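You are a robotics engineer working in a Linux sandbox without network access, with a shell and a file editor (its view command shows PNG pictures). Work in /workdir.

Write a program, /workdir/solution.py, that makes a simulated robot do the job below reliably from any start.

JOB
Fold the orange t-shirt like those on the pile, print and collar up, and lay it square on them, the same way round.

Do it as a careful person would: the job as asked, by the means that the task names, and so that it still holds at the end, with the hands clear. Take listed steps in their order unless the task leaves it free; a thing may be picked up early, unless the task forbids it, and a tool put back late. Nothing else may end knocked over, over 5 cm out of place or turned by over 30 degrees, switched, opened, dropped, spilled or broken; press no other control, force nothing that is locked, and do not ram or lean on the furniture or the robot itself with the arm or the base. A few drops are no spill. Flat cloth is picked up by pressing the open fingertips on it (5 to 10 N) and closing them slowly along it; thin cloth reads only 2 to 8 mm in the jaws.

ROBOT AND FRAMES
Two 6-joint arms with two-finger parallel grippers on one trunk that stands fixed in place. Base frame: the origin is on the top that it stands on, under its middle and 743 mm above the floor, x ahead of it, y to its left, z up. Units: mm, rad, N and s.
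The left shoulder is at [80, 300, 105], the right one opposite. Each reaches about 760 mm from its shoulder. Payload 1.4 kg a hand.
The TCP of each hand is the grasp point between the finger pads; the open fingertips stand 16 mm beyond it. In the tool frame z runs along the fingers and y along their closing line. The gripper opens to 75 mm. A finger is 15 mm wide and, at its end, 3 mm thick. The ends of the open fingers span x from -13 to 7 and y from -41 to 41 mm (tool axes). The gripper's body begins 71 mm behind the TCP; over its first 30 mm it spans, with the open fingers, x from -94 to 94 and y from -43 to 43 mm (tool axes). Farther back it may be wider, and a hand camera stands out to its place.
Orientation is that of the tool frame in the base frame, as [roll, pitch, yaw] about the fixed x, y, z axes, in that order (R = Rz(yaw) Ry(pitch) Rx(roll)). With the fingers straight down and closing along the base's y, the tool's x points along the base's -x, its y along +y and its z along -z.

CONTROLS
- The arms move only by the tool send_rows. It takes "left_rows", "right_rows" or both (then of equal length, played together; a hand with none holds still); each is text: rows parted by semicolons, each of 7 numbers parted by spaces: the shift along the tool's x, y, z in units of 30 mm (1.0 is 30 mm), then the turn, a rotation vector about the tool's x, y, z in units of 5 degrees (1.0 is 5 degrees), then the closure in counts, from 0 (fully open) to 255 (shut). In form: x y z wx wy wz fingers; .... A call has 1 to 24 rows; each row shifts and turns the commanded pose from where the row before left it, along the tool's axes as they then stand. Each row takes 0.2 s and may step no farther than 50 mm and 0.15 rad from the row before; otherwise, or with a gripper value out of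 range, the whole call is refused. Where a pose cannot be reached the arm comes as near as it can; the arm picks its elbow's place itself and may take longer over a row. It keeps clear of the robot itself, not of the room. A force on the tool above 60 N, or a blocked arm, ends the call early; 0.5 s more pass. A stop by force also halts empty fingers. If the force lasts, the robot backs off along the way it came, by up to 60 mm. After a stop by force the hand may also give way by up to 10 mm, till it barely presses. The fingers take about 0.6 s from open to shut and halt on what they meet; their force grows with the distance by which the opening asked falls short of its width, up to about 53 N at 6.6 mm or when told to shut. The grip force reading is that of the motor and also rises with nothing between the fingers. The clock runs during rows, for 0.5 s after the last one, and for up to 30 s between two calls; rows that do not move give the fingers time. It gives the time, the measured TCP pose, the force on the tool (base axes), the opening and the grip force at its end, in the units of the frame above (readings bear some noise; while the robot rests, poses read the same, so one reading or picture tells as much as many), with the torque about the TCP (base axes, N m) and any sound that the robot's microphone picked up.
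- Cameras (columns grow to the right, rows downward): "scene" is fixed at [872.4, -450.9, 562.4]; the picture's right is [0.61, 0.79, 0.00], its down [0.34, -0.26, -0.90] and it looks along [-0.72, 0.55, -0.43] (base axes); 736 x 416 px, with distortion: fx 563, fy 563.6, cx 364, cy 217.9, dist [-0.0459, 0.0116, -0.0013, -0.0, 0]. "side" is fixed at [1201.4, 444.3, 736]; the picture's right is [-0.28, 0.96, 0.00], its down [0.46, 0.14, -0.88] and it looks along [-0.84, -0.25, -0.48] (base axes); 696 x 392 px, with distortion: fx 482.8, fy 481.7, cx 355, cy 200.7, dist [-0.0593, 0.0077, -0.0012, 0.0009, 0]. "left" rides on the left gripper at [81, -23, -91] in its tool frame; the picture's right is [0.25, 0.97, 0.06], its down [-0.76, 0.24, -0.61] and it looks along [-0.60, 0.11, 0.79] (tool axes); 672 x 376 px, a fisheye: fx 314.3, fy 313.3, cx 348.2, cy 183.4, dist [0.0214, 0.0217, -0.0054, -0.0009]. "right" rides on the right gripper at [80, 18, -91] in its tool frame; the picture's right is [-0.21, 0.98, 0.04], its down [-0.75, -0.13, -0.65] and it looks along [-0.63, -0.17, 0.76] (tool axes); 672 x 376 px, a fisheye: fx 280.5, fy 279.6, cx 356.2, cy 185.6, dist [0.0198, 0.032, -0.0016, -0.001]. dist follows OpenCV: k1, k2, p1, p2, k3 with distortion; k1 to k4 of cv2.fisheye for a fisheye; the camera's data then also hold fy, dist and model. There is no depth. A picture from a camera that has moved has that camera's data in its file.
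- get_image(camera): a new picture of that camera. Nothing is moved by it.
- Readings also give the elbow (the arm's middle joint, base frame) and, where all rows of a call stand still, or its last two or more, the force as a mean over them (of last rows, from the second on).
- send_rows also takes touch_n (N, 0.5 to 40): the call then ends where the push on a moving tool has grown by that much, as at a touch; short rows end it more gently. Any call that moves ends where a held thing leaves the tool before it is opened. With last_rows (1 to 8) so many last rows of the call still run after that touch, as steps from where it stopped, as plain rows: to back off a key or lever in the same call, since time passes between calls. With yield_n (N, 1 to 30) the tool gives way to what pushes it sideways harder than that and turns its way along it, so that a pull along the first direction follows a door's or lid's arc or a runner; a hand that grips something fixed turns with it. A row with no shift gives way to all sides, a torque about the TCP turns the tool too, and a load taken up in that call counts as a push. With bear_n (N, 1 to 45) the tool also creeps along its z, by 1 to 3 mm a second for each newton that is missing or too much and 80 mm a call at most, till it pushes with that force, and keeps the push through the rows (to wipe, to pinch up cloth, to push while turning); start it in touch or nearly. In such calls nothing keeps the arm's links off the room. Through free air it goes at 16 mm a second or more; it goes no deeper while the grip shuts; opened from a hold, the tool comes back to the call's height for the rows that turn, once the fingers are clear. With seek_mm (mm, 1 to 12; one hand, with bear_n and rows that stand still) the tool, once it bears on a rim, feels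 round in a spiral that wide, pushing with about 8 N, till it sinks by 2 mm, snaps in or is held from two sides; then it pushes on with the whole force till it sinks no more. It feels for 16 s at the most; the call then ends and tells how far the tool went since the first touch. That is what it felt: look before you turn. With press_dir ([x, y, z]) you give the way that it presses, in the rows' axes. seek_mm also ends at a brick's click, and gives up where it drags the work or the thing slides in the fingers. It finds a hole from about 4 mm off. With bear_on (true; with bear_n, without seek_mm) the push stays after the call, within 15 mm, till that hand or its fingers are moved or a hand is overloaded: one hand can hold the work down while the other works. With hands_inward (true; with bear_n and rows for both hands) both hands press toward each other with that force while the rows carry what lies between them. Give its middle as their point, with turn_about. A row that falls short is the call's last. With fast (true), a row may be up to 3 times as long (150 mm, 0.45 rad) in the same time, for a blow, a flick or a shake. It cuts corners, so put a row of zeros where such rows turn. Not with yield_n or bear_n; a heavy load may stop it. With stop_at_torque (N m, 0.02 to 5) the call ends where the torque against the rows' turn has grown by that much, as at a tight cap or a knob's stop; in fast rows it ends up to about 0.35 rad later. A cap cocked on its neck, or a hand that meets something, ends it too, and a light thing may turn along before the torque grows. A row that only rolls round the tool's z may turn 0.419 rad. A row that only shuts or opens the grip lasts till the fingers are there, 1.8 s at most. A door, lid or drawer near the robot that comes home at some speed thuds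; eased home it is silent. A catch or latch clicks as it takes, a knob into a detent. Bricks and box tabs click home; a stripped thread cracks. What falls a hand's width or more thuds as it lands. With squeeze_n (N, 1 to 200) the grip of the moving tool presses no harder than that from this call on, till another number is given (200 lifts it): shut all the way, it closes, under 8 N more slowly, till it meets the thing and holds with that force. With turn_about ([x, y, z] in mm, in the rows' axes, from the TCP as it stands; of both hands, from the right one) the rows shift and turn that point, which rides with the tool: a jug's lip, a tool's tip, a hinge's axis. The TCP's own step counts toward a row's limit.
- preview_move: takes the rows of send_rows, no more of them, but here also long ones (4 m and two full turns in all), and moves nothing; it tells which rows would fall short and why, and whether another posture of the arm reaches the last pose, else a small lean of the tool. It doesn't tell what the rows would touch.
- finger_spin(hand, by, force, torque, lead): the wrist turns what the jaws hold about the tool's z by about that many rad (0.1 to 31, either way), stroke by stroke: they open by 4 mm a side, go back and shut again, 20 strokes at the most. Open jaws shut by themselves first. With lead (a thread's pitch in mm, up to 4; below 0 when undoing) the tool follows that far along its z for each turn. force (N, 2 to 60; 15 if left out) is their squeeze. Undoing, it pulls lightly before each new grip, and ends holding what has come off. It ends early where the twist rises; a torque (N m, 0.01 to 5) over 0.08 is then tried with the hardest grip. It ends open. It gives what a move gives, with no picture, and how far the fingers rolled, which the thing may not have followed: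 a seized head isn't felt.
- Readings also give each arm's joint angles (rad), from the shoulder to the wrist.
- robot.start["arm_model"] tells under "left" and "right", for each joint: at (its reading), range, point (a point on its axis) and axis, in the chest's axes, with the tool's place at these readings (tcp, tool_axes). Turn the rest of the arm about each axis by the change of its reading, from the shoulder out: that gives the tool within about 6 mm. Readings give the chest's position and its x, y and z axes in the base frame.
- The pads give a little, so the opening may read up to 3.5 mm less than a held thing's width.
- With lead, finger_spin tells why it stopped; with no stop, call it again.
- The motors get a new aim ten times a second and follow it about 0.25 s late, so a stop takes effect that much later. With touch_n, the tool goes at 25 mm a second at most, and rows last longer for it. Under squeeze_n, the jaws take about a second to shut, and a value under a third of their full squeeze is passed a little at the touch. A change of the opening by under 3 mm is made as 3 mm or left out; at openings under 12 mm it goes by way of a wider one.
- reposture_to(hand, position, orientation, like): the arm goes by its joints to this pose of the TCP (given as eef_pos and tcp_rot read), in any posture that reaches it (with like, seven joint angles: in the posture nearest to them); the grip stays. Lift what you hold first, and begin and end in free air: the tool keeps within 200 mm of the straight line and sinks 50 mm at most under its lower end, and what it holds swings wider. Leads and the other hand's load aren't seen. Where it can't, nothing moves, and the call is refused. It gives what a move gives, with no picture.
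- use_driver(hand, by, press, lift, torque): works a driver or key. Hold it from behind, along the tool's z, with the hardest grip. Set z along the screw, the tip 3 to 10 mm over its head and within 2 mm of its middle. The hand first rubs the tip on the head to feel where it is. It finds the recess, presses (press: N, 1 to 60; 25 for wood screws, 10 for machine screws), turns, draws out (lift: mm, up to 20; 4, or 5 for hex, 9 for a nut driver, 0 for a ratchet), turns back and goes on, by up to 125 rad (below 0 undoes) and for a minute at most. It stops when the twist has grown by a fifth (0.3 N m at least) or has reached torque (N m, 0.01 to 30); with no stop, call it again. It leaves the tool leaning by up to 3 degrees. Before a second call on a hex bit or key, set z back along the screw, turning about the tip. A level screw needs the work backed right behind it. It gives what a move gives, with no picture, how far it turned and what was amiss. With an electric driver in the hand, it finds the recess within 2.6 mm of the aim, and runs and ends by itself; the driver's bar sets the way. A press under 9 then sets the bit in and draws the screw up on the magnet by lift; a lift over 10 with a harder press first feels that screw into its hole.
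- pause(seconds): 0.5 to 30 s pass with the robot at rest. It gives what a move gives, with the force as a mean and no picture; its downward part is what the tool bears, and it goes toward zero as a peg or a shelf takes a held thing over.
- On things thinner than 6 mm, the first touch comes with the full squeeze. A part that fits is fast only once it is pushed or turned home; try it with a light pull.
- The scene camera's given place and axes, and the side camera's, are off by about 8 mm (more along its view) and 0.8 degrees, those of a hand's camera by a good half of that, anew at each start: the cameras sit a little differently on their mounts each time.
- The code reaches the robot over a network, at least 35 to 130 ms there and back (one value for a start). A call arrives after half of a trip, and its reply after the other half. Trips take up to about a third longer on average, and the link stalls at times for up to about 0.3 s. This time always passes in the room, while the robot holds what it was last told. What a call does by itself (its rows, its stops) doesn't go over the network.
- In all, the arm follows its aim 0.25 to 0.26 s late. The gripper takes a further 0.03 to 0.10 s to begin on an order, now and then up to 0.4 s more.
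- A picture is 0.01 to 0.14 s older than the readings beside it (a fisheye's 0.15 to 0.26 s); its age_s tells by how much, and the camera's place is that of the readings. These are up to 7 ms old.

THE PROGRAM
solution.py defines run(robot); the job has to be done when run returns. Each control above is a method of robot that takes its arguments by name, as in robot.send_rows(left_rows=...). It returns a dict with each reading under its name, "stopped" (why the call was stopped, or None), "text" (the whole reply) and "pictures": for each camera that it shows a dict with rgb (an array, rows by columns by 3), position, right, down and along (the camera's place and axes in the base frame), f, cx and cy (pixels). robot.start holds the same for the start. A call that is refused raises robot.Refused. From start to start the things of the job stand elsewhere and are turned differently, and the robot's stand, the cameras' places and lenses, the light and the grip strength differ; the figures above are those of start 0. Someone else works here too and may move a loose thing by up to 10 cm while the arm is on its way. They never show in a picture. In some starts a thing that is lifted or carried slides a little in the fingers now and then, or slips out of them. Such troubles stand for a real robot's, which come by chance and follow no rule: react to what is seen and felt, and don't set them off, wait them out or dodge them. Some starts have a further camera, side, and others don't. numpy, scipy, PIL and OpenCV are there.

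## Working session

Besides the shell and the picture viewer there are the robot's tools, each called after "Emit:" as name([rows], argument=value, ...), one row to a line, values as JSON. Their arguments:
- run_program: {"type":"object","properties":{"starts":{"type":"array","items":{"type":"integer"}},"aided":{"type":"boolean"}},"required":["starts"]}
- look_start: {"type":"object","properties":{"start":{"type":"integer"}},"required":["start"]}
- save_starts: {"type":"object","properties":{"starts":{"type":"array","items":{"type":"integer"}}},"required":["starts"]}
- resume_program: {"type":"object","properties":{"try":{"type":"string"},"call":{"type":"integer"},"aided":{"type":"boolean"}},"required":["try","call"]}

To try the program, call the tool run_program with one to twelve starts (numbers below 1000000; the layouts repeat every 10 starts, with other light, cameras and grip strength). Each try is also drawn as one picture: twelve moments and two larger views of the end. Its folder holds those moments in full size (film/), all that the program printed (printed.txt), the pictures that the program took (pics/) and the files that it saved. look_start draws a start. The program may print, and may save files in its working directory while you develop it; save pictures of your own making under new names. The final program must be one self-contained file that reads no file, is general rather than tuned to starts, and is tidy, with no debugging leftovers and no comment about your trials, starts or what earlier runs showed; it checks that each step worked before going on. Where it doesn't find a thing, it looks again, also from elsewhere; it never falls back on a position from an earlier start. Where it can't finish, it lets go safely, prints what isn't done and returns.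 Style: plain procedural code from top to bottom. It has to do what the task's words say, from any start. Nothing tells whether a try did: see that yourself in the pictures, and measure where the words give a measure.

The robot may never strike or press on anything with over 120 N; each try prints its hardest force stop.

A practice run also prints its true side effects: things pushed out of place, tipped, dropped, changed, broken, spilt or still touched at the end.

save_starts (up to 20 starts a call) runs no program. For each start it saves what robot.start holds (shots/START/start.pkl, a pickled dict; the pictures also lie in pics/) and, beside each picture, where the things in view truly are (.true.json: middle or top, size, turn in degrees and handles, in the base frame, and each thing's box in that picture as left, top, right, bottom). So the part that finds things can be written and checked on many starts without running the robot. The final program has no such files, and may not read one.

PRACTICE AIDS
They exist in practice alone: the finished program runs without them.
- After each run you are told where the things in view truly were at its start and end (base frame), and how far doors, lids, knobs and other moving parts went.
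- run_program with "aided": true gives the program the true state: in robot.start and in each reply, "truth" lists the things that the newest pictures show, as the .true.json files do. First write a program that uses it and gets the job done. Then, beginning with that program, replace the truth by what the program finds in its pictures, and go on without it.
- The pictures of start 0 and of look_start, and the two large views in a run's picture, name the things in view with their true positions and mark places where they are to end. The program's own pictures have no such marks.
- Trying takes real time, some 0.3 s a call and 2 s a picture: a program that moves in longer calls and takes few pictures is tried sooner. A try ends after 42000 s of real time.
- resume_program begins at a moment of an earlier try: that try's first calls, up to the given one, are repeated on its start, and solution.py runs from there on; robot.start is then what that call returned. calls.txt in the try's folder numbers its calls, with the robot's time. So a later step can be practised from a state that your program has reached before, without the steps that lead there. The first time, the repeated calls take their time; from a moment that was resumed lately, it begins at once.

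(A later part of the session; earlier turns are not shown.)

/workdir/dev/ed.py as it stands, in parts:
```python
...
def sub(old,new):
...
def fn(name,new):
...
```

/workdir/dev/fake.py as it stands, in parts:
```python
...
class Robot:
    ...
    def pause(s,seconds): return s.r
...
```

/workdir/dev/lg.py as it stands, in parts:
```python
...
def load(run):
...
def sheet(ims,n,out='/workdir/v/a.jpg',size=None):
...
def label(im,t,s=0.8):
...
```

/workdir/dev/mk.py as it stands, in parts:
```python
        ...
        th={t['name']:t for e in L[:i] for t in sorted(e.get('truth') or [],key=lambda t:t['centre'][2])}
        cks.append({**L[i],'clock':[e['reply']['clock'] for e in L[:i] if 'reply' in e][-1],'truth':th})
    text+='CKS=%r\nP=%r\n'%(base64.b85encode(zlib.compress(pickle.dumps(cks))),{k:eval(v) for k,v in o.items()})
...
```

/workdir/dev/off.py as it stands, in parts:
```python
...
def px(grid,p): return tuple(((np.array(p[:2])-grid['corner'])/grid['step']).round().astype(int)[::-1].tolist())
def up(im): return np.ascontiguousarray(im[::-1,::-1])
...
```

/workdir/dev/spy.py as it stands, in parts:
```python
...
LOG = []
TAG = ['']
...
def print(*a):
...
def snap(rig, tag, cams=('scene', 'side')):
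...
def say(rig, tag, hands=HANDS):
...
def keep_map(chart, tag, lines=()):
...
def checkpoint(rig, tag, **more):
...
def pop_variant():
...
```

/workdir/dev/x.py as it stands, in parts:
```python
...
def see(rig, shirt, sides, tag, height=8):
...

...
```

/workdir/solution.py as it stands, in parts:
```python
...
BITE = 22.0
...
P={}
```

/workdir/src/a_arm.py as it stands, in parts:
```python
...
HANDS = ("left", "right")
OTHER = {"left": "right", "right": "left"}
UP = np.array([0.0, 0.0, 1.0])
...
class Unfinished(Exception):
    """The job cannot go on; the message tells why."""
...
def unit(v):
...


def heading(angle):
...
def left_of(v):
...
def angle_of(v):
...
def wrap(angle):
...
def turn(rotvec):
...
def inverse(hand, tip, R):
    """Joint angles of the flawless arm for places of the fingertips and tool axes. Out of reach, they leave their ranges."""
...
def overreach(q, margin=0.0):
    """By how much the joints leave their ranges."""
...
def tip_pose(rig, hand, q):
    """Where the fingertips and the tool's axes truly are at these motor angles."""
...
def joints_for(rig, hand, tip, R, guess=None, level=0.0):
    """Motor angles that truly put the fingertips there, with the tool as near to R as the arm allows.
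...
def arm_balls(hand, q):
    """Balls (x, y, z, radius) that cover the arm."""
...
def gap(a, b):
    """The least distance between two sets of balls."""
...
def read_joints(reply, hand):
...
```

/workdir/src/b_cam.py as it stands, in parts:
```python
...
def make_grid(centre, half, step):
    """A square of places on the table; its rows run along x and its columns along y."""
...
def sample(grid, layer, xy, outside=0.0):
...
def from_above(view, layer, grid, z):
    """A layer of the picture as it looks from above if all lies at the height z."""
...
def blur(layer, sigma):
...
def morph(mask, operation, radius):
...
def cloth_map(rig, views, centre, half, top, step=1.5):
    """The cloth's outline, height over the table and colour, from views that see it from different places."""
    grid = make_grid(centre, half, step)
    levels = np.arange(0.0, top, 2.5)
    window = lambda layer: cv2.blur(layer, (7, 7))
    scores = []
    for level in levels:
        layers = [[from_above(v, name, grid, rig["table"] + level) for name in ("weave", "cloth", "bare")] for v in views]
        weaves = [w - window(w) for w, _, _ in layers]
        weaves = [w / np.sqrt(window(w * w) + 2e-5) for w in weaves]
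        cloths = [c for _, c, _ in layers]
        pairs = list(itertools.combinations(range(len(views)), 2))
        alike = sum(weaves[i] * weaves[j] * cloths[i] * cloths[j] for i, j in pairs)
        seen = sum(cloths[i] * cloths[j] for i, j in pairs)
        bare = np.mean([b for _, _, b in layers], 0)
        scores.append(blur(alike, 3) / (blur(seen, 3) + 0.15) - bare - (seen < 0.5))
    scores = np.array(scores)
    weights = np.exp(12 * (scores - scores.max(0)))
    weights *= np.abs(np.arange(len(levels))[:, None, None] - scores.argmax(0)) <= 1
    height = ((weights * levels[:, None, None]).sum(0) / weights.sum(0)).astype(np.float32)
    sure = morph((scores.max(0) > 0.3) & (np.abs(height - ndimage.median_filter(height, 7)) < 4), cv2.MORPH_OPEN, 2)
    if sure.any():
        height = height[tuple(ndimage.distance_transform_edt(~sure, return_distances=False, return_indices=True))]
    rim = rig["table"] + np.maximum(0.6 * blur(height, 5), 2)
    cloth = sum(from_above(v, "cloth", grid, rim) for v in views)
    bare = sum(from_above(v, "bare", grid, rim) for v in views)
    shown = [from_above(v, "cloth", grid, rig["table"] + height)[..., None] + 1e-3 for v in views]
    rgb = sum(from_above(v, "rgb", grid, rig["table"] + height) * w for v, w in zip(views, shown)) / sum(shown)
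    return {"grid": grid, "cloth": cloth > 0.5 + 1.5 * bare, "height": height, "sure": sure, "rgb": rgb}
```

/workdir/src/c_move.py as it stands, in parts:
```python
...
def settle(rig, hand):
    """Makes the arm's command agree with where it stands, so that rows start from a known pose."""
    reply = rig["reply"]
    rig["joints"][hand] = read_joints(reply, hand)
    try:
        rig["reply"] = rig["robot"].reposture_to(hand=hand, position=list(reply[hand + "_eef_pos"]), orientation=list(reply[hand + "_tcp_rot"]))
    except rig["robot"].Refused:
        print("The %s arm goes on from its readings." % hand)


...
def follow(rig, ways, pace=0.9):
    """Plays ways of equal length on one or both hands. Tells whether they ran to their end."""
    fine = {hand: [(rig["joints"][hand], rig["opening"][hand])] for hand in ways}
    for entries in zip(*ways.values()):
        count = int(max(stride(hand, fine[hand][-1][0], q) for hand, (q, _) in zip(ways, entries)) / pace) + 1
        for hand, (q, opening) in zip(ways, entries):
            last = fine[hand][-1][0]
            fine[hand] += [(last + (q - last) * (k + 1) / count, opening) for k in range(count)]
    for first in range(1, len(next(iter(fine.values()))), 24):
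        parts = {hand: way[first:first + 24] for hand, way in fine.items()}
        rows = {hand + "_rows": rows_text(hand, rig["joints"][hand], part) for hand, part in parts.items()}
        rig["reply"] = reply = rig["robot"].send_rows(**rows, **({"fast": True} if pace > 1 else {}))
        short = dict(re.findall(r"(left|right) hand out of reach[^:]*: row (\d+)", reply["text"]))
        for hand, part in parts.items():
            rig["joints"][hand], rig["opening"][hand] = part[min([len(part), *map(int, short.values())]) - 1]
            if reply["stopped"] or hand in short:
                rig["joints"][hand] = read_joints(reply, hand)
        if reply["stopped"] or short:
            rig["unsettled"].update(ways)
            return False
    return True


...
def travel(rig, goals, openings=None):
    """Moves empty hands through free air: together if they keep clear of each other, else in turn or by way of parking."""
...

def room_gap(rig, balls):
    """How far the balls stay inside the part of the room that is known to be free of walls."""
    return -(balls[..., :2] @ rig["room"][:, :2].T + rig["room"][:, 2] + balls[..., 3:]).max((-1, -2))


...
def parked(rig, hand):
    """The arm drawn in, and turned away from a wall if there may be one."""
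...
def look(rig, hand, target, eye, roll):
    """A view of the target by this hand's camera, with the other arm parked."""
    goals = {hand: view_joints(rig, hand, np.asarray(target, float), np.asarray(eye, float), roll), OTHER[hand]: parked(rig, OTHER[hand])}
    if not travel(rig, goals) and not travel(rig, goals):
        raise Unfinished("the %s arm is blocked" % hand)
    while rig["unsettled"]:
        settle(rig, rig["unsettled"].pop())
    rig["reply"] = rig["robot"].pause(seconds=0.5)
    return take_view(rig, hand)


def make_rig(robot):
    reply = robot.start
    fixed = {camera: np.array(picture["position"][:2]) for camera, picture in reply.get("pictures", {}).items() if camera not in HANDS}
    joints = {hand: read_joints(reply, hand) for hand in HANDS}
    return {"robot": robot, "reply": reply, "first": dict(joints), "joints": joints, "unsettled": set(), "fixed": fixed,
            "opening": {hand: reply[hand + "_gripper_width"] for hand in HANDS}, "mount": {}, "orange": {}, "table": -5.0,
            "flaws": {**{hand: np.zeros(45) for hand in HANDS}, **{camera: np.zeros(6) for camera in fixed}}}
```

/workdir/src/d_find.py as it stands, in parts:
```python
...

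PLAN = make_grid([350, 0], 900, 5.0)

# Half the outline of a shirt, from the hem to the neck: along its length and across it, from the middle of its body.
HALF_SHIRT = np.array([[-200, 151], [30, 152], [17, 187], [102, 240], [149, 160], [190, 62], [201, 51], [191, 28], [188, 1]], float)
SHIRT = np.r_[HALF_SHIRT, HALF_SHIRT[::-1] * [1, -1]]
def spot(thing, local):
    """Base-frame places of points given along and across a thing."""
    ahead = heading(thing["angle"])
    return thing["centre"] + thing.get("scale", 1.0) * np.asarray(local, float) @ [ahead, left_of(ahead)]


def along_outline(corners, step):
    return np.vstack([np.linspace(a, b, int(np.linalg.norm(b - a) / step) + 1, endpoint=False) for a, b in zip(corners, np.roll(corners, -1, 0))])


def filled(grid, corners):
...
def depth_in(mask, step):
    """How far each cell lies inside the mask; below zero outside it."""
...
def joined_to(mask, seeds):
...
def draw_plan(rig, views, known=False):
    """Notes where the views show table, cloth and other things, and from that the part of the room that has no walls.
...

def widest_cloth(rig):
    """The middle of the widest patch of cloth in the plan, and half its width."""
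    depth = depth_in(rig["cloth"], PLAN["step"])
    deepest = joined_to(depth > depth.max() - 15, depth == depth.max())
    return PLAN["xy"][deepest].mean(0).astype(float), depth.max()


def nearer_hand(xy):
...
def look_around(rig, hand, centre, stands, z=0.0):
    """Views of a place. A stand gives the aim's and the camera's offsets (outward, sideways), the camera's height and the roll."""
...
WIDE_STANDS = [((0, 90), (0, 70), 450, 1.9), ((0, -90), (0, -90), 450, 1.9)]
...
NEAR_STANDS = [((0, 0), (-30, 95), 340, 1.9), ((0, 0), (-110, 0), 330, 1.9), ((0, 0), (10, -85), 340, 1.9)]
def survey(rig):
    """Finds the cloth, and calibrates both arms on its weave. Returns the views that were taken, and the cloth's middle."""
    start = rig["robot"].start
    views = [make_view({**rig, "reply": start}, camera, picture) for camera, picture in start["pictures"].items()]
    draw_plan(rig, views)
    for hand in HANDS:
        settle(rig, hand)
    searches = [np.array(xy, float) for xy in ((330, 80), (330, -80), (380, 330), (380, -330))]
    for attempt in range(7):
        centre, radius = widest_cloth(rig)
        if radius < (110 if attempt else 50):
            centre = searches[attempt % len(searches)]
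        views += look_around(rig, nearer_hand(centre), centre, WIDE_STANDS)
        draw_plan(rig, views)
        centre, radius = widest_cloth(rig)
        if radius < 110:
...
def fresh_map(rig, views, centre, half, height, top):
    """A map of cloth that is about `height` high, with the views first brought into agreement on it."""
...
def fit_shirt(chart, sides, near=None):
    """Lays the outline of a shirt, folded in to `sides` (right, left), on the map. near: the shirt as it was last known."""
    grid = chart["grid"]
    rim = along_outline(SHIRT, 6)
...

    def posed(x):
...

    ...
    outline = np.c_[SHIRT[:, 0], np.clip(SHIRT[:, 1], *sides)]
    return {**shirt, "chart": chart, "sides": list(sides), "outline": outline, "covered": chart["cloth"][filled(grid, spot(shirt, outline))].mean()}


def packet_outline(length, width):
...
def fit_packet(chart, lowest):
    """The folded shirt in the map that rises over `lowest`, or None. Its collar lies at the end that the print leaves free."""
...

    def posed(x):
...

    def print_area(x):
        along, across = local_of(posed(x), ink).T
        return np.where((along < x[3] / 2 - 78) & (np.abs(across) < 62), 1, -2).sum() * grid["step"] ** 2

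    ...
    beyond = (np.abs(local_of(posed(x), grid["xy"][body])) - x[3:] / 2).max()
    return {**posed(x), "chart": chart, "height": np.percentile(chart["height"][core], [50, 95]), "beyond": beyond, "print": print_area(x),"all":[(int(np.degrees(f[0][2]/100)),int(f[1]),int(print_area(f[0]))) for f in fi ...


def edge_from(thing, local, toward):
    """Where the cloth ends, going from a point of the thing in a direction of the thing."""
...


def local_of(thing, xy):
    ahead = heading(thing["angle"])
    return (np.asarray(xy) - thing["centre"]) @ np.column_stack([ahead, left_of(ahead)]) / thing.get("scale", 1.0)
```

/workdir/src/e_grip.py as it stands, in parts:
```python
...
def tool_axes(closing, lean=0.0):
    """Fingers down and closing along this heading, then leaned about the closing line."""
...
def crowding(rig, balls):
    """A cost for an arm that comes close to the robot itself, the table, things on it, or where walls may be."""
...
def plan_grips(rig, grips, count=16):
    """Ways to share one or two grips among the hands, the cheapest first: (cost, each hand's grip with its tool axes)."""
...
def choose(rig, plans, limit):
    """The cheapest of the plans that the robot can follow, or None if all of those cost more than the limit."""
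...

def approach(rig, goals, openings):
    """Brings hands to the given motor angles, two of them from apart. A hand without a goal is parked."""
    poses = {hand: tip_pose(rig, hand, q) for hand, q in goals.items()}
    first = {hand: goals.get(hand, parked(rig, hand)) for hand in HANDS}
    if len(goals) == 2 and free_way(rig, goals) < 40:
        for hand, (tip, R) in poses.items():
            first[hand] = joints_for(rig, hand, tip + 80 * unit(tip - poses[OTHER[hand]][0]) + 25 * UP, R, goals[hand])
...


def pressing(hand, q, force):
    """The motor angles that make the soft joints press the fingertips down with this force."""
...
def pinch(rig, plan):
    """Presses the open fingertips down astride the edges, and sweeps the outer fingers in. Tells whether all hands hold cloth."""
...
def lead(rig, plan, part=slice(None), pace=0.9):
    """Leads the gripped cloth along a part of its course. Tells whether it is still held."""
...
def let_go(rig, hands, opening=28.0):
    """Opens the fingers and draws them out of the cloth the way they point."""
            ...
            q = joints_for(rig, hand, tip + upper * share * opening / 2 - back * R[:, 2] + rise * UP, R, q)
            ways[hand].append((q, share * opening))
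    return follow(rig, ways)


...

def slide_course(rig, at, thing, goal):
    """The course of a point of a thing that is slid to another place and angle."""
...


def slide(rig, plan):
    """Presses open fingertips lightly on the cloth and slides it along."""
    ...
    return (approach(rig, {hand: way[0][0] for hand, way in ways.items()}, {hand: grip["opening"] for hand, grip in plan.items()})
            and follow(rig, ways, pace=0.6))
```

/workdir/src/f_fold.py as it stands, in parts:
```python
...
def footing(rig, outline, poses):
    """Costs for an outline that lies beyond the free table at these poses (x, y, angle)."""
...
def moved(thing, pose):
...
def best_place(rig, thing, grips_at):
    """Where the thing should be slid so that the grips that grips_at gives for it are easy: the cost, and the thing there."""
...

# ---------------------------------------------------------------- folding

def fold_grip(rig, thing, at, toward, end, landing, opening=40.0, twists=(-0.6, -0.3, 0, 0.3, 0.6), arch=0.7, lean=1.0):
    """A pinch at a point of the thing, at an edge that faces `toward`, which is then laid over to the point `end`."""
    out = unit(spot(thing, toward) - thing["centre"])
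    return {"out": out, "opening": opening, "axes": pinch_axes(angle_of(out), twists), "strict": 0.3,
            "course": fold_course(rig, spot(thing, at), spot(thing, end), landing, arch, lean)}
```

View /workdir/v/a.jpg

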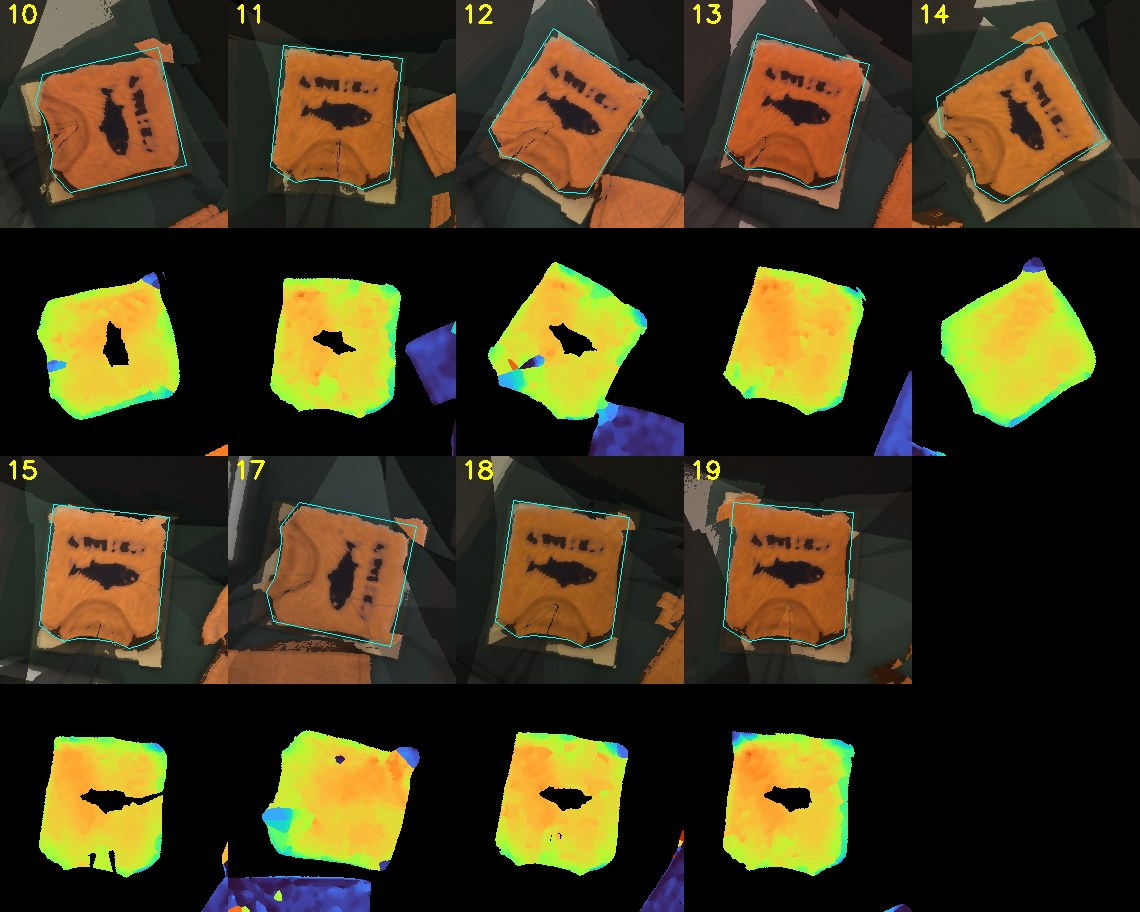

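```bash
cd /workdir/dev; python - <<'E'
from ed import *
sub('''    rim = rig["table"] + np.maximum(0.6 * blur(height, 5), 2)
''','''    rim = rig["table"] + blur(np.maximum(0.6 * height, height - 12), 5)
''')
sub(''',"all":[(int(np.degrees(f[0][2]/100)),int(f[1]),int(print_area(f[0]))) for f in fits]}''','}')
sub('''    return {**posed(x), "chart": chart, "height": np.percentile(chart["height"][core], [50, 95]), "beyond": beyond, "print": print_area(x)}''',
'''    top, peak = np.percentile(chart["height"][core], [50, 95])
    return with_maps({**posed(x), "top": top, "peak": peak, "beyond": beyond, "print": print_area(x)}, {**chart, "cloth": body})''')
sub('''PLAN = make_grid([350, 0], 900, 5.0)
''','''PLAN = make_grid([350, 0], 900, 5.0)
OWN = make_grid([0, 0], 290, 2.0)
''')
fn('local_of','')
fn('edge_from','')
sub('''def along_outline(''','''def local_of(thing, xy):
    ahead = heading(thing["angle"])
    return (np.asarray(xy) - thing["centre"]) @ np.column_stack([ahead, left_of(ahead)]) / thing["scale"]


def with_maps(thing, chart):
    """The thing with maps of its cloth and of its height in its own frame."""
    cloth, height = (sample(chart["grid"], chart[name], spot(thing, OWN["xy"])) for name in ("cloth", "height"))
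    return {**thing, "chart": chart, "cloth": cloth > 0.5, "height": height}


def edge_from(thing, local, toward):
    """Where the cloth ends, going from a point of the thing in a direction; all in the thing's own frame."""
    ray = np.asarray(local, float) + np.arange(0, 260.0)[:, None] * unit(toward)
    outside = sample(OWN, thing["cloth"], ray) < 0.5
    return ray[outside.argmax() if outside.any() else -1]


def along_outline(''')
sub('thing.get("scale", 1.0) * np.asarray','thing["scale"] * np.asarray')
sub('''    return {**shirt, "chart": chart, "sides": list(sides), "outline": outline, "covered": chart["cloth"][filled(grid, spot(shirt, outline))].mean()}''',
'''    inside = filled(grid, spot(shirt, outline))
    cloth = joined_to(ndimage.binary_fill_holes(morph(chart["cloth"], cv2.MORPH_OPEN, 2)), inside)
    return with_maps({**shirt, "sides": list(sides), "outline": outline, "covered": cloth[inside].mean()}, {**chart, "cloth": cloth})''')
open('/workdir/src/d_find.py','a').write('''

def pile_part(rig, grid, margin):
    """The cells of a grid that the pile covers, with a margin."""
    return (np.abs(local_of(rig["pile"], grid["xy"])) < rig["pile"]["size"] / 2 + margin).all(2)


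def note_free(rig, thing):
    """Notes how far each place lies inside the part of the table that holds nothing but this thing."""
    under = sample(OWN, thing["cloth"], local_of(thing, PLAN["xy"])) > 0.5
    rig["free"] = depth_in(morph(rig["top"] | under, cv2.MORPH_CLOSE, 4) & ~pile_part(rig, PLAN, BOARD_RIM), PLAN["step"])


def see_folded(rig, centre, height, lowest):
    """The folded shirt that lies about there and about so high, or None. The camera follows it if it lies aside."""
    for _ in range(3):
        views = look_around(rig, nearer_hand(centre), centre, NEAR_STANDS, height)
        packet = fit_packet(fresh_map(rig, views, centre, 190, height, height + 45), lowest)
        if packet is None or np.linalg.norm(packet["centre"] - centre) < 45:
            break
        centre = packet["centre"]
    return packet


def find_pile(rig, views, shirt):
    """Notes the pile of folded shirts, which is looked for in these views first, and then all round the shirt."""
    aside = np.abs(local_of(shirt, PLAN["xy"]) / (np.abs(shirt["outline"]).max(0) - [0, 60])).max(2) > 1
    aside &= ~morph(filled(PLAN, spot(shirt, shirt["outline"])), cv2.MORPH_DILATE, 4)
    for search in (None, (600, 300), (600, -300), (480, 560), (480, -560), (650, 0)):
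        if search:
            views = look_around(rig, nearer_hand(search), np.array(search, float), WIDE_STANDS)
        cloth, bare = (sum(from_above(view, layer, PLAN, rig["table"] + 45) for view in views) for layer in ("cloth", "bare"))
        centre, radius = widest_patch(morph(cloth > 0.5 + bare, cv2.MORPH_CLOSE, 4) & aside & (np.linalg.norm(PLAN["xy"], axis=2) < 950))
        pile = see_folded(rig, centre, 48, 28) if radius > 35 else None
        if pile and pile["print"] > 1500 and 130 < pile["size"][1] < pile["size"][0] < 240:
            rig["pile"] = pile
            return
    raise Unfinished("the pile of folded shirts was not found")


def see_shirt(rig, shirt):
    """The shirt as it lies now, near where it was thought to be."""
    for _ in range(3):
        views = [view for hand in HANDS for view in look_around(rig, hand, shirt["centre"], WIDE_STANDS)]
        folds = sum(abs(side) < 150 for side in shirt["sides"])
        chart = fresh_map(rig, views, shirt["centre"], 300, 8 + 5 * folds, 55)
        chart["cloth"] &= ~pile_part(rig, chart["grid"], 8)
        before, shirt = shirt["centre"], fit_shirt(chart, shirt["sides"], shirt)
        if np.linalg.norm(shirt["centre"] - before) < 50:
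            break
    draw_plan(rig, views, rig["top"])
    note_free(rig, shirt)
    return shirt


def see_packet(rig, packet):
    """The folded shirt as it lies on the table now, near where it was thought to be."""
    packet = see_folded(rig, packet["centre"], 30, 3) or see_folded(rig, packet["centre"] + [-40, 0], 30, 3)
    if packet is None:
        raise Unfinished("the folded shirt was lost from sight")
    note_free(rig, packet)
    return packet


def find_things(rig):
    """Finds the table, the pile and the shirt. Returns the shirt."""
    views, centre = survey(rig)
    high = [view for view in views if view["camera"] in HANDS and view["place"][2] > 350]
    shirt = fit_shirt(cloth_map(rig, high[:2] + high[-2:], centre, 300, 40), (-300, 300))
    find_pile(rig, views, shirt)
    return see_shirt(rig, shirt)
''')
fn('widest_cloth','''
def widest_patch(mask):
    """The middle of the widest patch in a mask of the plan, and half its width."""
    depth = depth_in(mask, PLAN["step"])
    deepest = joined_to(depth > depth.max() - 15, depth == depth.max())
    return PLAN["xy"][deepest].mean(0).astype(float), depth.max()
''')
s=open('/workdir/src/d_find.py').read().replace('widest_cloth(rig)','widest_patch(rig["cloth"])').replace('OWN = make_grid([0, 0], 290, 2.0)\n','OWN = make_grid([0, 0], 290, 2.0)\nBOARD_RIM = 18.0\n');open('/workdir/src/d_find.py','w').write(s)
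sub('''def see_folded(rig, centre, height, lowest):''','''def see_folded(rig, centre, height, lowest):''')
sub('''        packet = fit_packet(fresh_map(rig, views, centre, 190, height, height + 45), lowest)
''','''        chart = fresh_map(rig, views, centre, 190, height, height + 45)
        if lowest < 10:
            chart["cloth"] &= ~pile_part(rig, chart["grid"], 8)
            draw_plan(rig, views, rig["top"])
        packet = fit_packet(chart, lowest)
''')

sub('''

# ---------------------------------------------------------------- folding
''','''

def shift(rig, thing, goal):
    """Slides the thing toward a goal, as far as the arms reach in one go. Returns it where it should lie then."""
    here, there = (np.r_[t["centre"], t["angle"]] for t in (thing, goal))
    if "sides" in thing:
        across = np.clip(thing["sides"], -135, 135) + [35, -35]
        presses = [[(110, 0), (-110, 0)], [(100, across[0]), (-100, across[1])], [(100, across[1]), (-100, across[0])]]
        presses += [[(20, across[0]), (20, across[1])]] * int(np.ptp(across) > 180)
    else:
        presses = [[(0, 0)]]
    for share, limit in ((1, 4), (0.6, 4), (1, 15), (0.6, 15), (0.35, 60)):
        move = share * (there - here)
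        end = moved(thing, here + move + np.r_[8 * unit(move[:2]), np.clip(move[2] / 3, -0.12, 0.12)])
        plans = [plan for points in presses for plan in plan_grips(rig, [slide_grip(rig, thing, at, end, 90 - 15 * len(points)) for at in points])]
        plan = choose(rig, sorted(plans, key=lambda plan: plan[0]), limit)
        if plan:
            slide(rig, plan)
            return moved(thing, here + move)
    return thing


def make_room(rig, thing, grips_at, see):
    """Slides the thing till the grips that grips_at gives for it can be made. Returns the thing and the plan of the grips."""
    for attempt in range(7):
        plans = plan_grips(rig, grips_at(thing))
        cost, goal = best_place(rig, thing, grips_at)
        staying = footing(rig, along_outline(thing["outline"] * thing["scale"], 45), np.r_[thing["centre"], thing["angle"]])
        plan = choose(rig, plans, cost - staying + 0.3 + attempt ** 2)
        if plan:
            return thing, plan
        thing = see(rig, shift(rig, thing, goal))
    raise Unfinished("the shirt cannot be brought within reach")


# ---------------------------------------------------------------- folding
''')
fn('slide_course','''
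def slide_grip(rig, thing, at, goal, opening):
    """A press on a point of a thing that is then slid to another place and angle."""
    angle, arm = goal["angle"] - thing["angle"], np.r_[spot(thing, at) - thing["centre"], 0]
    course = [(np.r_[thing["centre"] + t * (goal["centre"] - thing["centre"]), rig["table"] + 2] + turn(UP * angle * t) @ arm, turn(UP * angle * t))
              for t in np.linspace(0, 1, 13)]
    return {"out": np.zeros(2), "opening": opening, "axes": pinch_axes(0, np.arange(8) * np.pi / 8, 0.0), "strict": 2.0, "course": course}
''')
fn('pinch_axes','''
def pinch_axes(out, twists, twist_cost=1.0):
    """The tool axes that can pinch an edge which faces the heading `out`, and their costs."""
    flip, twist, lean = np.array(list(itertools.product((0, np.pi), twists, np.linspace(-0.8, 0.8, 9)))).T
    return tool_axes(out + flip + twist, lean), twist_cost * twist ** 2 + 0.7 * lean ** 2
''')
open('/workdir/src/f_fold.py','a').write('''

def side_grips(rig, shirt, side):
    """The grips at cuff and hem that fold one side (-1 or 1) of the shirt in, to the pile's width."""
    line = side * (rig["pile"]["size"][1] / 2 + K["line"]) / shirt["scale"]
    second = min(np.abs(shirt["sides"])) < 150
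    grips = []
    for inside, toward, landing in (((95, 175 * side), (-0.53, 0.85 * side), 18 + 10 * second), ((-178, 60 * side), (0, side), 18)):
        at = edge_from(shirt, np.array(inside) + [12 * (inside[0] > 0), 0], toward) - BITE * unit(toward)
        grips.append(fold_grip(rig, shirt, at, toward, (at[0], 2 * line - at[1]), landing))
    return grips


def half_grips(rig, shirt):
    """The grips at the shoulders that lay the collar over to the hem."""
    hem = edge_from(shirt, (-120, 0), (-1, 0))[0]
    grips = []
    for across in (-K["across"], K["across"]):
        at = edge_from(shirt, (120, across), (1, 0)) - [K["bite"], 0]
        end = (hem + SHIRT[:, 0].max() - at[0] + K["short"], across)
        grips.append(fold_grip(rig, shirt, at, (1, 0), end, K["landing"], K["bite"] + 22, (-0.3, 0, 0.3), K["arch"], K["lean"]))
    return grips


def fold(rig, plan, pace=0.9):
    """Pinches, leads over and lets go. Tells whether the cloth was held all the way."""
    held = pinch(rig, plan) and lead(rig, plan, slice(0, 4), pace) and lead(rig, plan, slice(4, None), pace)
    let_go(rig, plan)
    return held


def fold_sides(rig, shirt):
    first = min((1, -1), key=lambda side: best_place(rig, shirt, lambda placed: side_grips(rig, placed, side))[0])
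    for side in (first, -first):
        shirt, plan = make_room(rig, shirt, lambda placed: side_grips(rig, placed, side), see_shirt)
        fold(rig, plan)
        shirt["sides"][side > 0] = side * rig["pile"]["size"][1] / 2
        shirt = see_shirt(rig, shirt)
    return shirt


def fold_half(rig, shirt):
    shirt, plan = make_room(rig, shirt, lambda placed: half_grips(rig, placed), see_shirt)
    fold(rig, plan, K["pace"])
    return see_packet(rig, {"centre": spot(shirt, (-100, 0))})


K = dict(line=6, across=60, bite=30, short=5, landing=35, arch=0.8, lean=0.9, pace=0.9,
         clamp=20, depth=78, pin=True, width=0, over=25, pitch=0.0, roll=0.0, tilt=1.3, skews=(0, 0.2, -0.2, 0.4, 0.6), high=115)
''')
open('/workdir/src/g_stack.py','w').write('''

# ---------------------------------------------------------------- carrying the folded shirt to the pile

def scoop_pose(rig, hold, packet, back, height, opening):
    """Fingertips and tool axes, with the lower finger so far short of its place under the packet, and so high over the table."""
    out = packet["angle"] + hold["out"]
    R = turn(np.r_[left_of(heading(out)), 0] * K["tilt"]) @ tool_axes(out + hold["flip"])
    lower = np.r_[spot(packet, hold["at"]) + back * heading(out), rig["table"] + 3 + height]
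    return lower + R[:, 1] * np.sign(R[2, 1]) * opening / 2, R


def choose_hold(rig, packet):
    """The hand, and the way in which it takes the packet from one side, that suit the pile's place best."""
    pile = rig["pile"]
    cleared = {**rig, "free": depth_in(morph((rig["free"] > 0) | pile_part(rig, PLAN, BOARD_RIM + 15), cv2.MORPH_CLOSE, 4), PLAN["step"])}
    stops = [(-K["over"], K["high"], 0), (-K["over"], 40, 0), (0, 12, 0), (K["depth"] + 15, 0, 60)]

    def cost(hold):
        tips, axes = map(np.array, zip(*(scoop_pose(rig, hold, pile, back, pile["top"] + height, opening) for back, height, opening in stops)))
        q = inverse(hold["hand"], tips, axes)
        return ((overreach(q, 0.03) / [0.15, 0.1, 0.05, 0.15]) ** 2).sum() + 0.3 * crowding(cleared, arm_balls(hold["hand"], q)).sum() + 4 * hold["skew"] ** 2

    holds = [{"hand": hand, "side": side, "flip": flip, "skew": skew, "out": side * (np.pi / 2 - skew),
              "at": np.array([K["clamp"] - 30 * skew, side * (packet["size"][1] / 2 - K["depth"] * np.cos(skew))])}
             for hand, side, flip, skew in itertools.product(HANDS, (1, -1), (0, np.pi), K["skews"])]
    for hold in holds: hold["cost"] = cost(hold)
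    return min(holds, key=cost)


def scoop_grips(rig, hold, packet):
    """The grip that slides one finger under the packet, and the other hand's, which keeps the packet from sliding off."""
    poses = [scoop_pose(rig, hold, packet, *stop) for stop in ((K["depth"] + 25, 0, 75), (40, 0, 75), (0, 0, 75), (0, 150, 0))]
    under = {"hand": hold["hand"], "out": np.zeros(2), "opening": 75, "axes": (poses[0][1][None], np.zeros(1)), "strict": 100.0,
             "course": [(tip + 20 * UP, np.eye(3)) for tip, _ in poses]}
    at = np.r_[spot(packet, (0, -hold["side"] * (packet["size"][1] / 2 - 25))), rig["table"] + 16]
    return [under, {"out": np.zeros(2), "opening": 70, "axes": pinch_axes(packet["angle"], (-0.5, 0, 0.5)), "strict": 0.0, "course": [(at, np.eye(3))]}][:1 + K["pin"]]


def scoop_way(rig, hold, packet, stops, force=0.0):
    """A way through stops that each give the arguments of scoop_pose."""
    hand = hold["hand"]
    return [(pressing(hand, joints_for(rig, hand, *scoop_pose(rig, hold, packet, *stop), level=300), force), stop[2]) for stop in stops]


def scoop(rig, hold, packet, plan):
    """Slides one finger under the packet and shuts the other on it. Tells whether the whole packet is held."""
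    hand, other, start = hold["hand"], OTHER[hold["hand"]], K["depth"] + 25
    down = scoop_way(rig, hold, packet, [(start, height, 75) for height in (70, 40, 18, 6)])
    goals, openings = {hand: down[0][0]}, {hand: 75}
    if K["pin"]:
        pin = [(joints_for(rig, other, plan[other]["course"][0][0] + height * UP, plan[other]["R"], level=300), 70) for height in (110, 50, 20, 0)]
        goals[other], openings[other] = pin[0]
    approach(rig, goals, openings)
    if K["pin"]:
        follow(rig, {other: pin})
    follow(rig, {hand: down + scoop_way(rig, hold, packet, [(back, 0, 75) for back in (start + 0.1, *np.linspace(start, 0, 13))], 1.0)})
    if K["pin"]:
        follow(rig, {other: pin[::-1]})
    follow(rig, {hand: scoop_way(rig, hold, packet, [(0, z, max(w, K["width"])) for z, w in ((4, 60), (9, 45), (14, 30), (18, 15), (20, 0), (20.1, 0), (20.2, 0))])})
    return rig["reply"][hand + "_gripper_width"] > 5


def carry(rig, hold, packet):
    """Lifts the packet and carries it flat to over the pile."""
    hand, pile = hold["hand"], rig["pile"]
    height = pile["top"] + K["high"]
    travel(rig, {OTHER[hand]: parked(rig, OTHER[hand])})
    way = scoop_way(rig, hold, packet, [(0, 60, K["width"]), (0, height, K["width"])]) + scoop_way(rig, hold, pile, [(-K["over"], height, K["width"])])
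    return follow(rig, {hand: way}, 0.7)


def lay(rig, hold):
    """Lowers the packet on the pile, a little beyond its place, draws it back there, and slides the finger out."""
    hand, pile, top = hold["hand"], rig["pile"], rig["pile"]["top"]
    over, w = K["over"], K["width"]
    follow(rig, {hand: scoop_way(rig, hold, pile, [(-over, top + 70, w), (-over, top + 42, w), (-over / 2, top + 24, w), (0, top + 12, w)])}, 0.5)
    stops = [(0, 6, 25), (0, 2, 45), (0, 0, 60), (20, 0, 60), (45, 0, 60), (70, 0, 60), (K["depth"] + 20, 0, 60), (K["depth"] + 20, 80, 60)]
    follow(rig, {hand: scoop_way(rig, hold, pile, [(back, top + height, opening) for back, height, opening in stops])})


def stack(rig, packet):
    hold = choose_hold(rig, packet)
    packet, plan = make_room(rig, packet, lambda placed: scoop_grips(rig, hold, placed), see_packet)
    scoop(rig, hold, packet, plan)
    carry(rig, hold, packet)
    lay(rig, hold)
    return see_folded(rig, rig["pile"]["centre"], rig["pile"]["top"] + 28, rig["pile"]["top"] + 3)
''')
E
cat > t18.py <<'E'
from off import *
S=pickle.load(open('plans.pkl','rb'));A=[]
PA={0:103,1:174,2:148,3:165,4:121,5:173,6:58,7:76,8:171,9:175}
for L in range(10):
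    rig,s,T=S[L];t=T['folded club t-shirt'];t0=time.time()
    rig['pile']={'centre':np.array(t['centre'][:2]),'angle':np.radians(PA[L]),'scale':1.,'size':np.array([198.,170]),'top':50.}
    p={'centre':np.array([440.,0]),'angle':np.radians(-30),'scale':1.,'size':np.array([198.,170]),'outline':packet_outline(198,170)}
    h=choose_hold(rig,p);q=inverse(h['hand'],*scoop_pose(rig,h,rig['pile'],0,62,0))
    c,g=best_place(rig,p,lambda x:scoop_grips(rig,h,x));pl=plan_grips(rig,scoop_grips(rig,h,g))[0]
    print(L,{k:(round(v,2) if isinstance(v,float) else v) for k,v in h.items()},q,'| %.1f/%.1f'%(c,pl[0]),g['centre'],int(np.degrees(g['angle'])),'%.1fs'%(time.time()-t0))
    im=np.zeros((*rig['top'].shape,3),'u1');im[rig['free']>0]=(40,90,60)
    im=cv2.resize(im,None,fx=2,fy=2,interpolation=0);P=lambda p:tuple(2*k for k in px(PLAN,p))
    for th,col in ((rig['pile'],(255,160,0)),(g,(0,255,255))):
        cv2.polylines(im,[np.array([P(x) for x in spot(th,p['outline'])])],True,col)
        for b in arm_balls(h['hand'],inverse(h['hand'],*scoop_pose(rig,h,th,0,62,0)))[-9:]: cv2.circle(im,P(b),int(b[3]/2.5),col)
    A.append(label(up(im)[160:530,40:680],L))
sheet(A,4,size=(400,231))
E
python t18.py
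```

```text
0 {'hand': 'left', 'side': 1, 'flip': 0, 'skew': 0, 'out': 1.57, 'at': array([20.,  7.]), 'cost': np.float64(0.0)} [-0.19  0.64  1.98 -0.76 -0.4  -1.69] | 0.9/0.3 [380.   0.] 0 0.4s
1 {'hand': 'left', 'side': 1, 'flip': 3.14, 'skew': 0, 'out': 1.57, 'at': array([20.,  7.]), 'cost': np.float64(0.0)} [ 0.25  0.51  2.1  -0.36 -1.13  0.94] | 1.0/0.3 [ 300. -120.] 0 0.7s
2 {'hand': 'left', 'side': 1, 'flip': 3.14, 'skew': 0.2, 'out': 1.37, 'at': array([14.  ,  8.55]), 'cost': np.float64(0.16)} [-0.45  0.84  1.48 -0.01 -1.16  0.87] | 3.4/2.1 [360. -60.] 70 0.6s
3 {'hand': 'left', 'side': 1, 'flip': 3.14, 'skew': 0.2, 'out': 1.37, 'at': array([14.  ,  8.55]), 'cost': np.float64(0.16)} [-0.17  0.85  1.46  0.03 -1.17  0.85] | 3.2/2.1 [360. -60.] 70 0.6s
4 {'hand': 'right', 'side': 1, 'flip': 0, 'skew': 0, 'out': 1.57, 'at': array([20.,  7.]), 'cost': np.float64(0.0)} [ 0.28  0.69  1.9  -0.74 -0.25 -1.64] | 1.6/0.2 [400.   0.] 110 0.7s
5 {'hand': 'left', 'side': 1, 'flip': 3.14, 'skew': 0, 'out': 1.57, 'at': array([20.,  7.]), 'cost': np.float64(0.07)} [-0.06  0.77  1.52  0.64 -1.29  0.22] | 1.1/0.3 [ 220. -200.] 0 0.7s
6 {'hand': 'right', 'side': 1, 'flip': 0, 'skew': 0, 'out': 1.57, 'at': array([20.,  7.]), 'cost': np.float64(0.0)} [-0.23  0.55  2.12 -0.82  0.32 -1.48] | 6.5/5.2 [400.   0.] 100 0.7s
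7 {'hand': 'right', 'side': 1, 'flip': 0, 'skew': 0, 'out': 1.57, 'at': array([20.,  7.]), 'cost': np.float64(0.0)} [ 0.31  0.55  2.21 -0.87  0.53 -1.41] | 1.6/0.3 [400.  40.] 110 0.7s
8 {'hand': 'left', 'side': 1, 'flip': 3.14, 'skew': 0.2, 'out': 1.37, 'at': array([14.  ,  8.55]), 'cost': np.float64(0.16)} [-0.15  0.87  1.38  0.25 -1.23  0.67] | 2.1/1.2 [ 260. -180.] 10 0.7s
9 {'hand': 'left', 'side': 1, 'flip': 3.14, 'skew': 0, 'out': 1.57, 'at': array([20.,  7.]), 'cost': np.float64(0.0)} [ 0.27  0.81  1.56 -0.14 -1.13  0.95] | 1.0/0.3 [ 300. -180.] 0 0.8s
```

View /workdir/v/a.jpg

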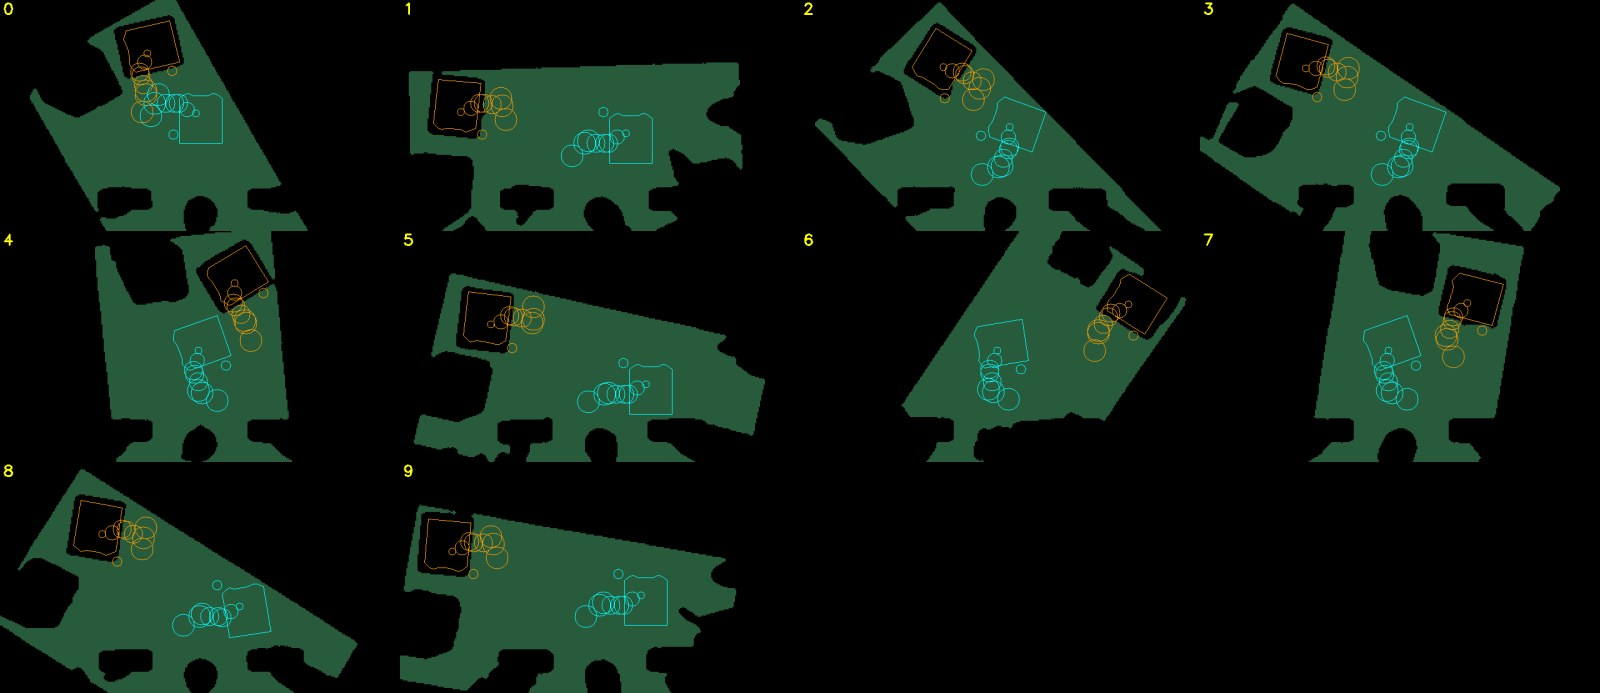

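```bash
cd /workdir/dev; python - <<'E'
from ed import *
fn('carry','''
def carry(rig, hold, packet):
    """Lifts the packet and carries it flat to over the pile."""
    hand, pile = hold["hand"], rig["pile"]
    height = pile["top"] + K["high"]
    travel(rig, {OTHER[hand]: parked(rig, OTHER[hand])})
    way = scoop_way(rig, hold, packet, [(0, 60, K["width"]), (0, height, K["width"])])
    for q in np.linspace(way[-1][0], scoop_way(rig, hold, pile, [(-K["over"], height, K["width"])])[0][0], 11)[1:]:
        tip, R = tip_pose(rig, hand, q)
        passing = {"centre": tip[:2], "angle": angle_of(-R[:, 2]) - hold["out"], "scale": 0.0}
        way += scoop_way(rig, hold, passing, [(0, height, K["width"])])
    return follow(rig, {hand: way}, 0.7)
''')
sub('''def room_gap(rig, balls):''','''def apart(rig, joints):
    """Motor angles near the given ones at which the hands stand farther from each other, if they are close."""
    if gap(*(arm_balls(hand, q) for hand, q in joints.items())) > 50:
        return joints
    poses = {hand: tip_pose(rig, hand, q) for hand, q in joints.items()}
    return {hand: joints_for(rig, hand, tip + 70 * unit(tip - poses[OTHER[hand]][0]) + 25 * UP, R, joints[hand]) for hand, (tip, R) in poses.items()}


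def step_apart(rig):
    return follow(rig, {hand: [(q, rig["opening"][hand])] for hand, q in apart(rig, rig["joints"]).items()})


def room_gap(rig, balls):''')
fn('approach','''
def approach(rig, goals, openings):
    """Brings hands to the given motor angles, two of them from apart. A hand without a goal is parked."""
    first = apart(rig, {hand: goals.get(hand, parked(rig, hand)) for hand in HANDS})
    return travel(rig, first, openings) and follow(rig, {hand: [(q, openings[hand])] for hand, q in goals.items()})
''')
sub('''            ways[hand].append((q, share * opening))
    return follow(rig, ways)''','''            ways[hand].append((q, share * opening))
    return follow(rig, ways) and step_apart(rig)''')
sub('''            and follow(rig, ways, pace=0.6))''','''            and follow(rig, ways, pace=0.6) and step_apart(rig))''')
sub('''    """Plays ways of equal length on one or both hands. Tells whether they ran to their end."""
''','''    """Plays ways of equal length on one or both hands. Tells whether they ran to their end."""
    for hand in [hand for hand in ways if hand in rig["unsettled"] and rig["reply"][hand + "_eef_pos"][2] > 70]:
        settle(rig, hand)
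''')
sub('''    reply = rig["reply"]
    rig["joints"][hand] = read_joints(reply, hand)
''','''    reply = rig["reply"]
    rig["joints"][hand] = read_joints(reply, hand)
    rig["unsettled"].discard(hand)
''')
sub('''    while rig["unsettled"]:
        settle(rig, rig["unsettled"].pop())
''','')
sub('''    for hand in HANDS:
        settle(rig, hand)
''','')
sub('"unsettled": set(),','"unsettled": set(HANDS),')
E
cat > w.py <<'E'

def bare(t): return {k: v for k, v in t.items() if k != 'chart'}
def brief(t): return t and '(%d,%d) %d' % (*t['centre'], np.degrees(wrap(t['angle']))) + ''.join(' %s %s' % (k, np.round(t[k], 2)) for k in ('scale', 'covered', 'size', 'top', 'peak', 'beyond', 'print') if k in t)
def mark(rig, tag, **more):
    rig['reply'] = rig['robot'].pause(seconds=0.5)
    if 'pile' in rig: rig['pile'] = bare(rig['pile'])
    checkpoint(rig, tag, **{k: bare(v) for k, v in more.items()}); LOG[-1]['clock'] = rig['reply']['clock']
def hook(name, before=None, after=None):
    f = globals()[name]
    def g(*a, **k):
        if before: before(*a, **k)
        r = f(*a, **k)
        if after: after(r, *a, **k)
        return r
    globals()[name] = g
STAGE = ['flat']
def stage(n): STAGE[0] = TAG[0] = n
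def saw(s, rig, *a):
    if not s: return print('saw nothing')
    keep_map(s['chart'], STAGE[0], [spot(s, s['outline'])] + ([spot(rig['pile'], rig['pile']['outline'])[[0, 1, -2, -1]]] if STAGE[0] == 'laid' else [])); say(rig, STAGE[0] + ' seen', []); print('   ', brief(s))
    if 'sides' in s: print('    edges', [[int(edge_from(s, (v, 0), (0, d))[1]) for v in (-180, -100, 0, 80, 150)] for d in (-1, 1)])
def chosen(p, rig, plans, limit):
    print('choose %.1f limit %.1f' % (plans[0][0], limit), p and ([round(c, 1) for c, x in plans if x is p], {h: (g['course'][0][0][:2].round(), g['R'][:, 1], g['R'][:, 2]) for h, g in p.items()}))
hook('see_shirt', after=saw); hook('see_folded', after=saw); hook('choose', after=chosen)
hook('find_pile', lambda *a: stage('pile'), lambda *a: stage('flat'))
hook('best_place', after=lambda r, *a: print('best place %.1f' % r[0], brief(r[1])[:16]))
hook('slide', lambda *a: stage('slid'), lambda r, rig, *a: print('slide', r))
hook('pinch', after=lambda r, rig, plan: say(rig, 'pinch %s' % r, plan))
hook('lead', after=lambda r, rig, plan, *a: (say(rig, 'lead %s' % r, plan), snap(rig, 'lead', ['scene', 'side']) if P.get('pics') else 0))
hook('fold', lambda *a: stage('fold'))
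hook('choose_hold', after=lambda r, *a: print('hold', r))
hook('scoop', lambda rig, h, p, *a: mark(rig, 'scoop', packet=p), lambda r, rig, h, *a: (say(rig, 'scooped', [h['hand']]), snap(rig, 'scooped', [h['hand'], 'scene', 'side'])))
hook('carry', after=lambda r, rig, h, *a: (say(rig, 'above', [h['hand']]), snap(rig, 'above', [h['hand'], 'scene', 'side'])))
hook('lay', after=lambda r, rig, h, *a: (say(rig, 'laid', [h['hand']]), stage('laid')))
hook('fold_sides', lambda rig, s: mark(rig, 'flat', shirt=s))
hook('fold_half', lambda rig, s: mark(rig, 'strip', shirt=s))
hook('stack', lambda rig, p: mark(rig, 'packet', packet=p))
E
cat > e9.py <<'E'

def main(rig):
    pop_variant(); K.update(P)
    stack(rig, fold_half(rig, fold_sides(rig, find_things(rig))))
    travel(rig, {h: parked(rig, h) for h in HANDS})
E
sed -i "s/cks.append({\*\*L\[i\],'clock':\[e\['reply'\]\['clock'\] for e in L\[:i\] if 'reply' in e\]\[-1\],'truth':th})/cks.append({'clock':[e['reply']['clock'] for e in L[:i] if 'reply' in e][-1],**L[i],'truth':th})/" mk.py
cat > queue.txt <<'E'
clamp=20
bite=38,arch=.55,clamp=0
bite=25,arch=.95,clamp=45
lean=1.4,pin=False
pace=2,width=15
across=50,bite=38,over=50
clamp=35,over=50,pin=False
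bite=38,arch=.55,tilt=1.4
bite=25,arch=.95,depth=90
lean=1.4,clamp=35,over=0
pace=2,arch=.6,clamp=35,over=60,depth=88
across=50,bite=38,clamp=35,depth=60
E
python mk.py w e9 pics=1; cd ..; python -c "import solution"
```

```text
(no output)
```

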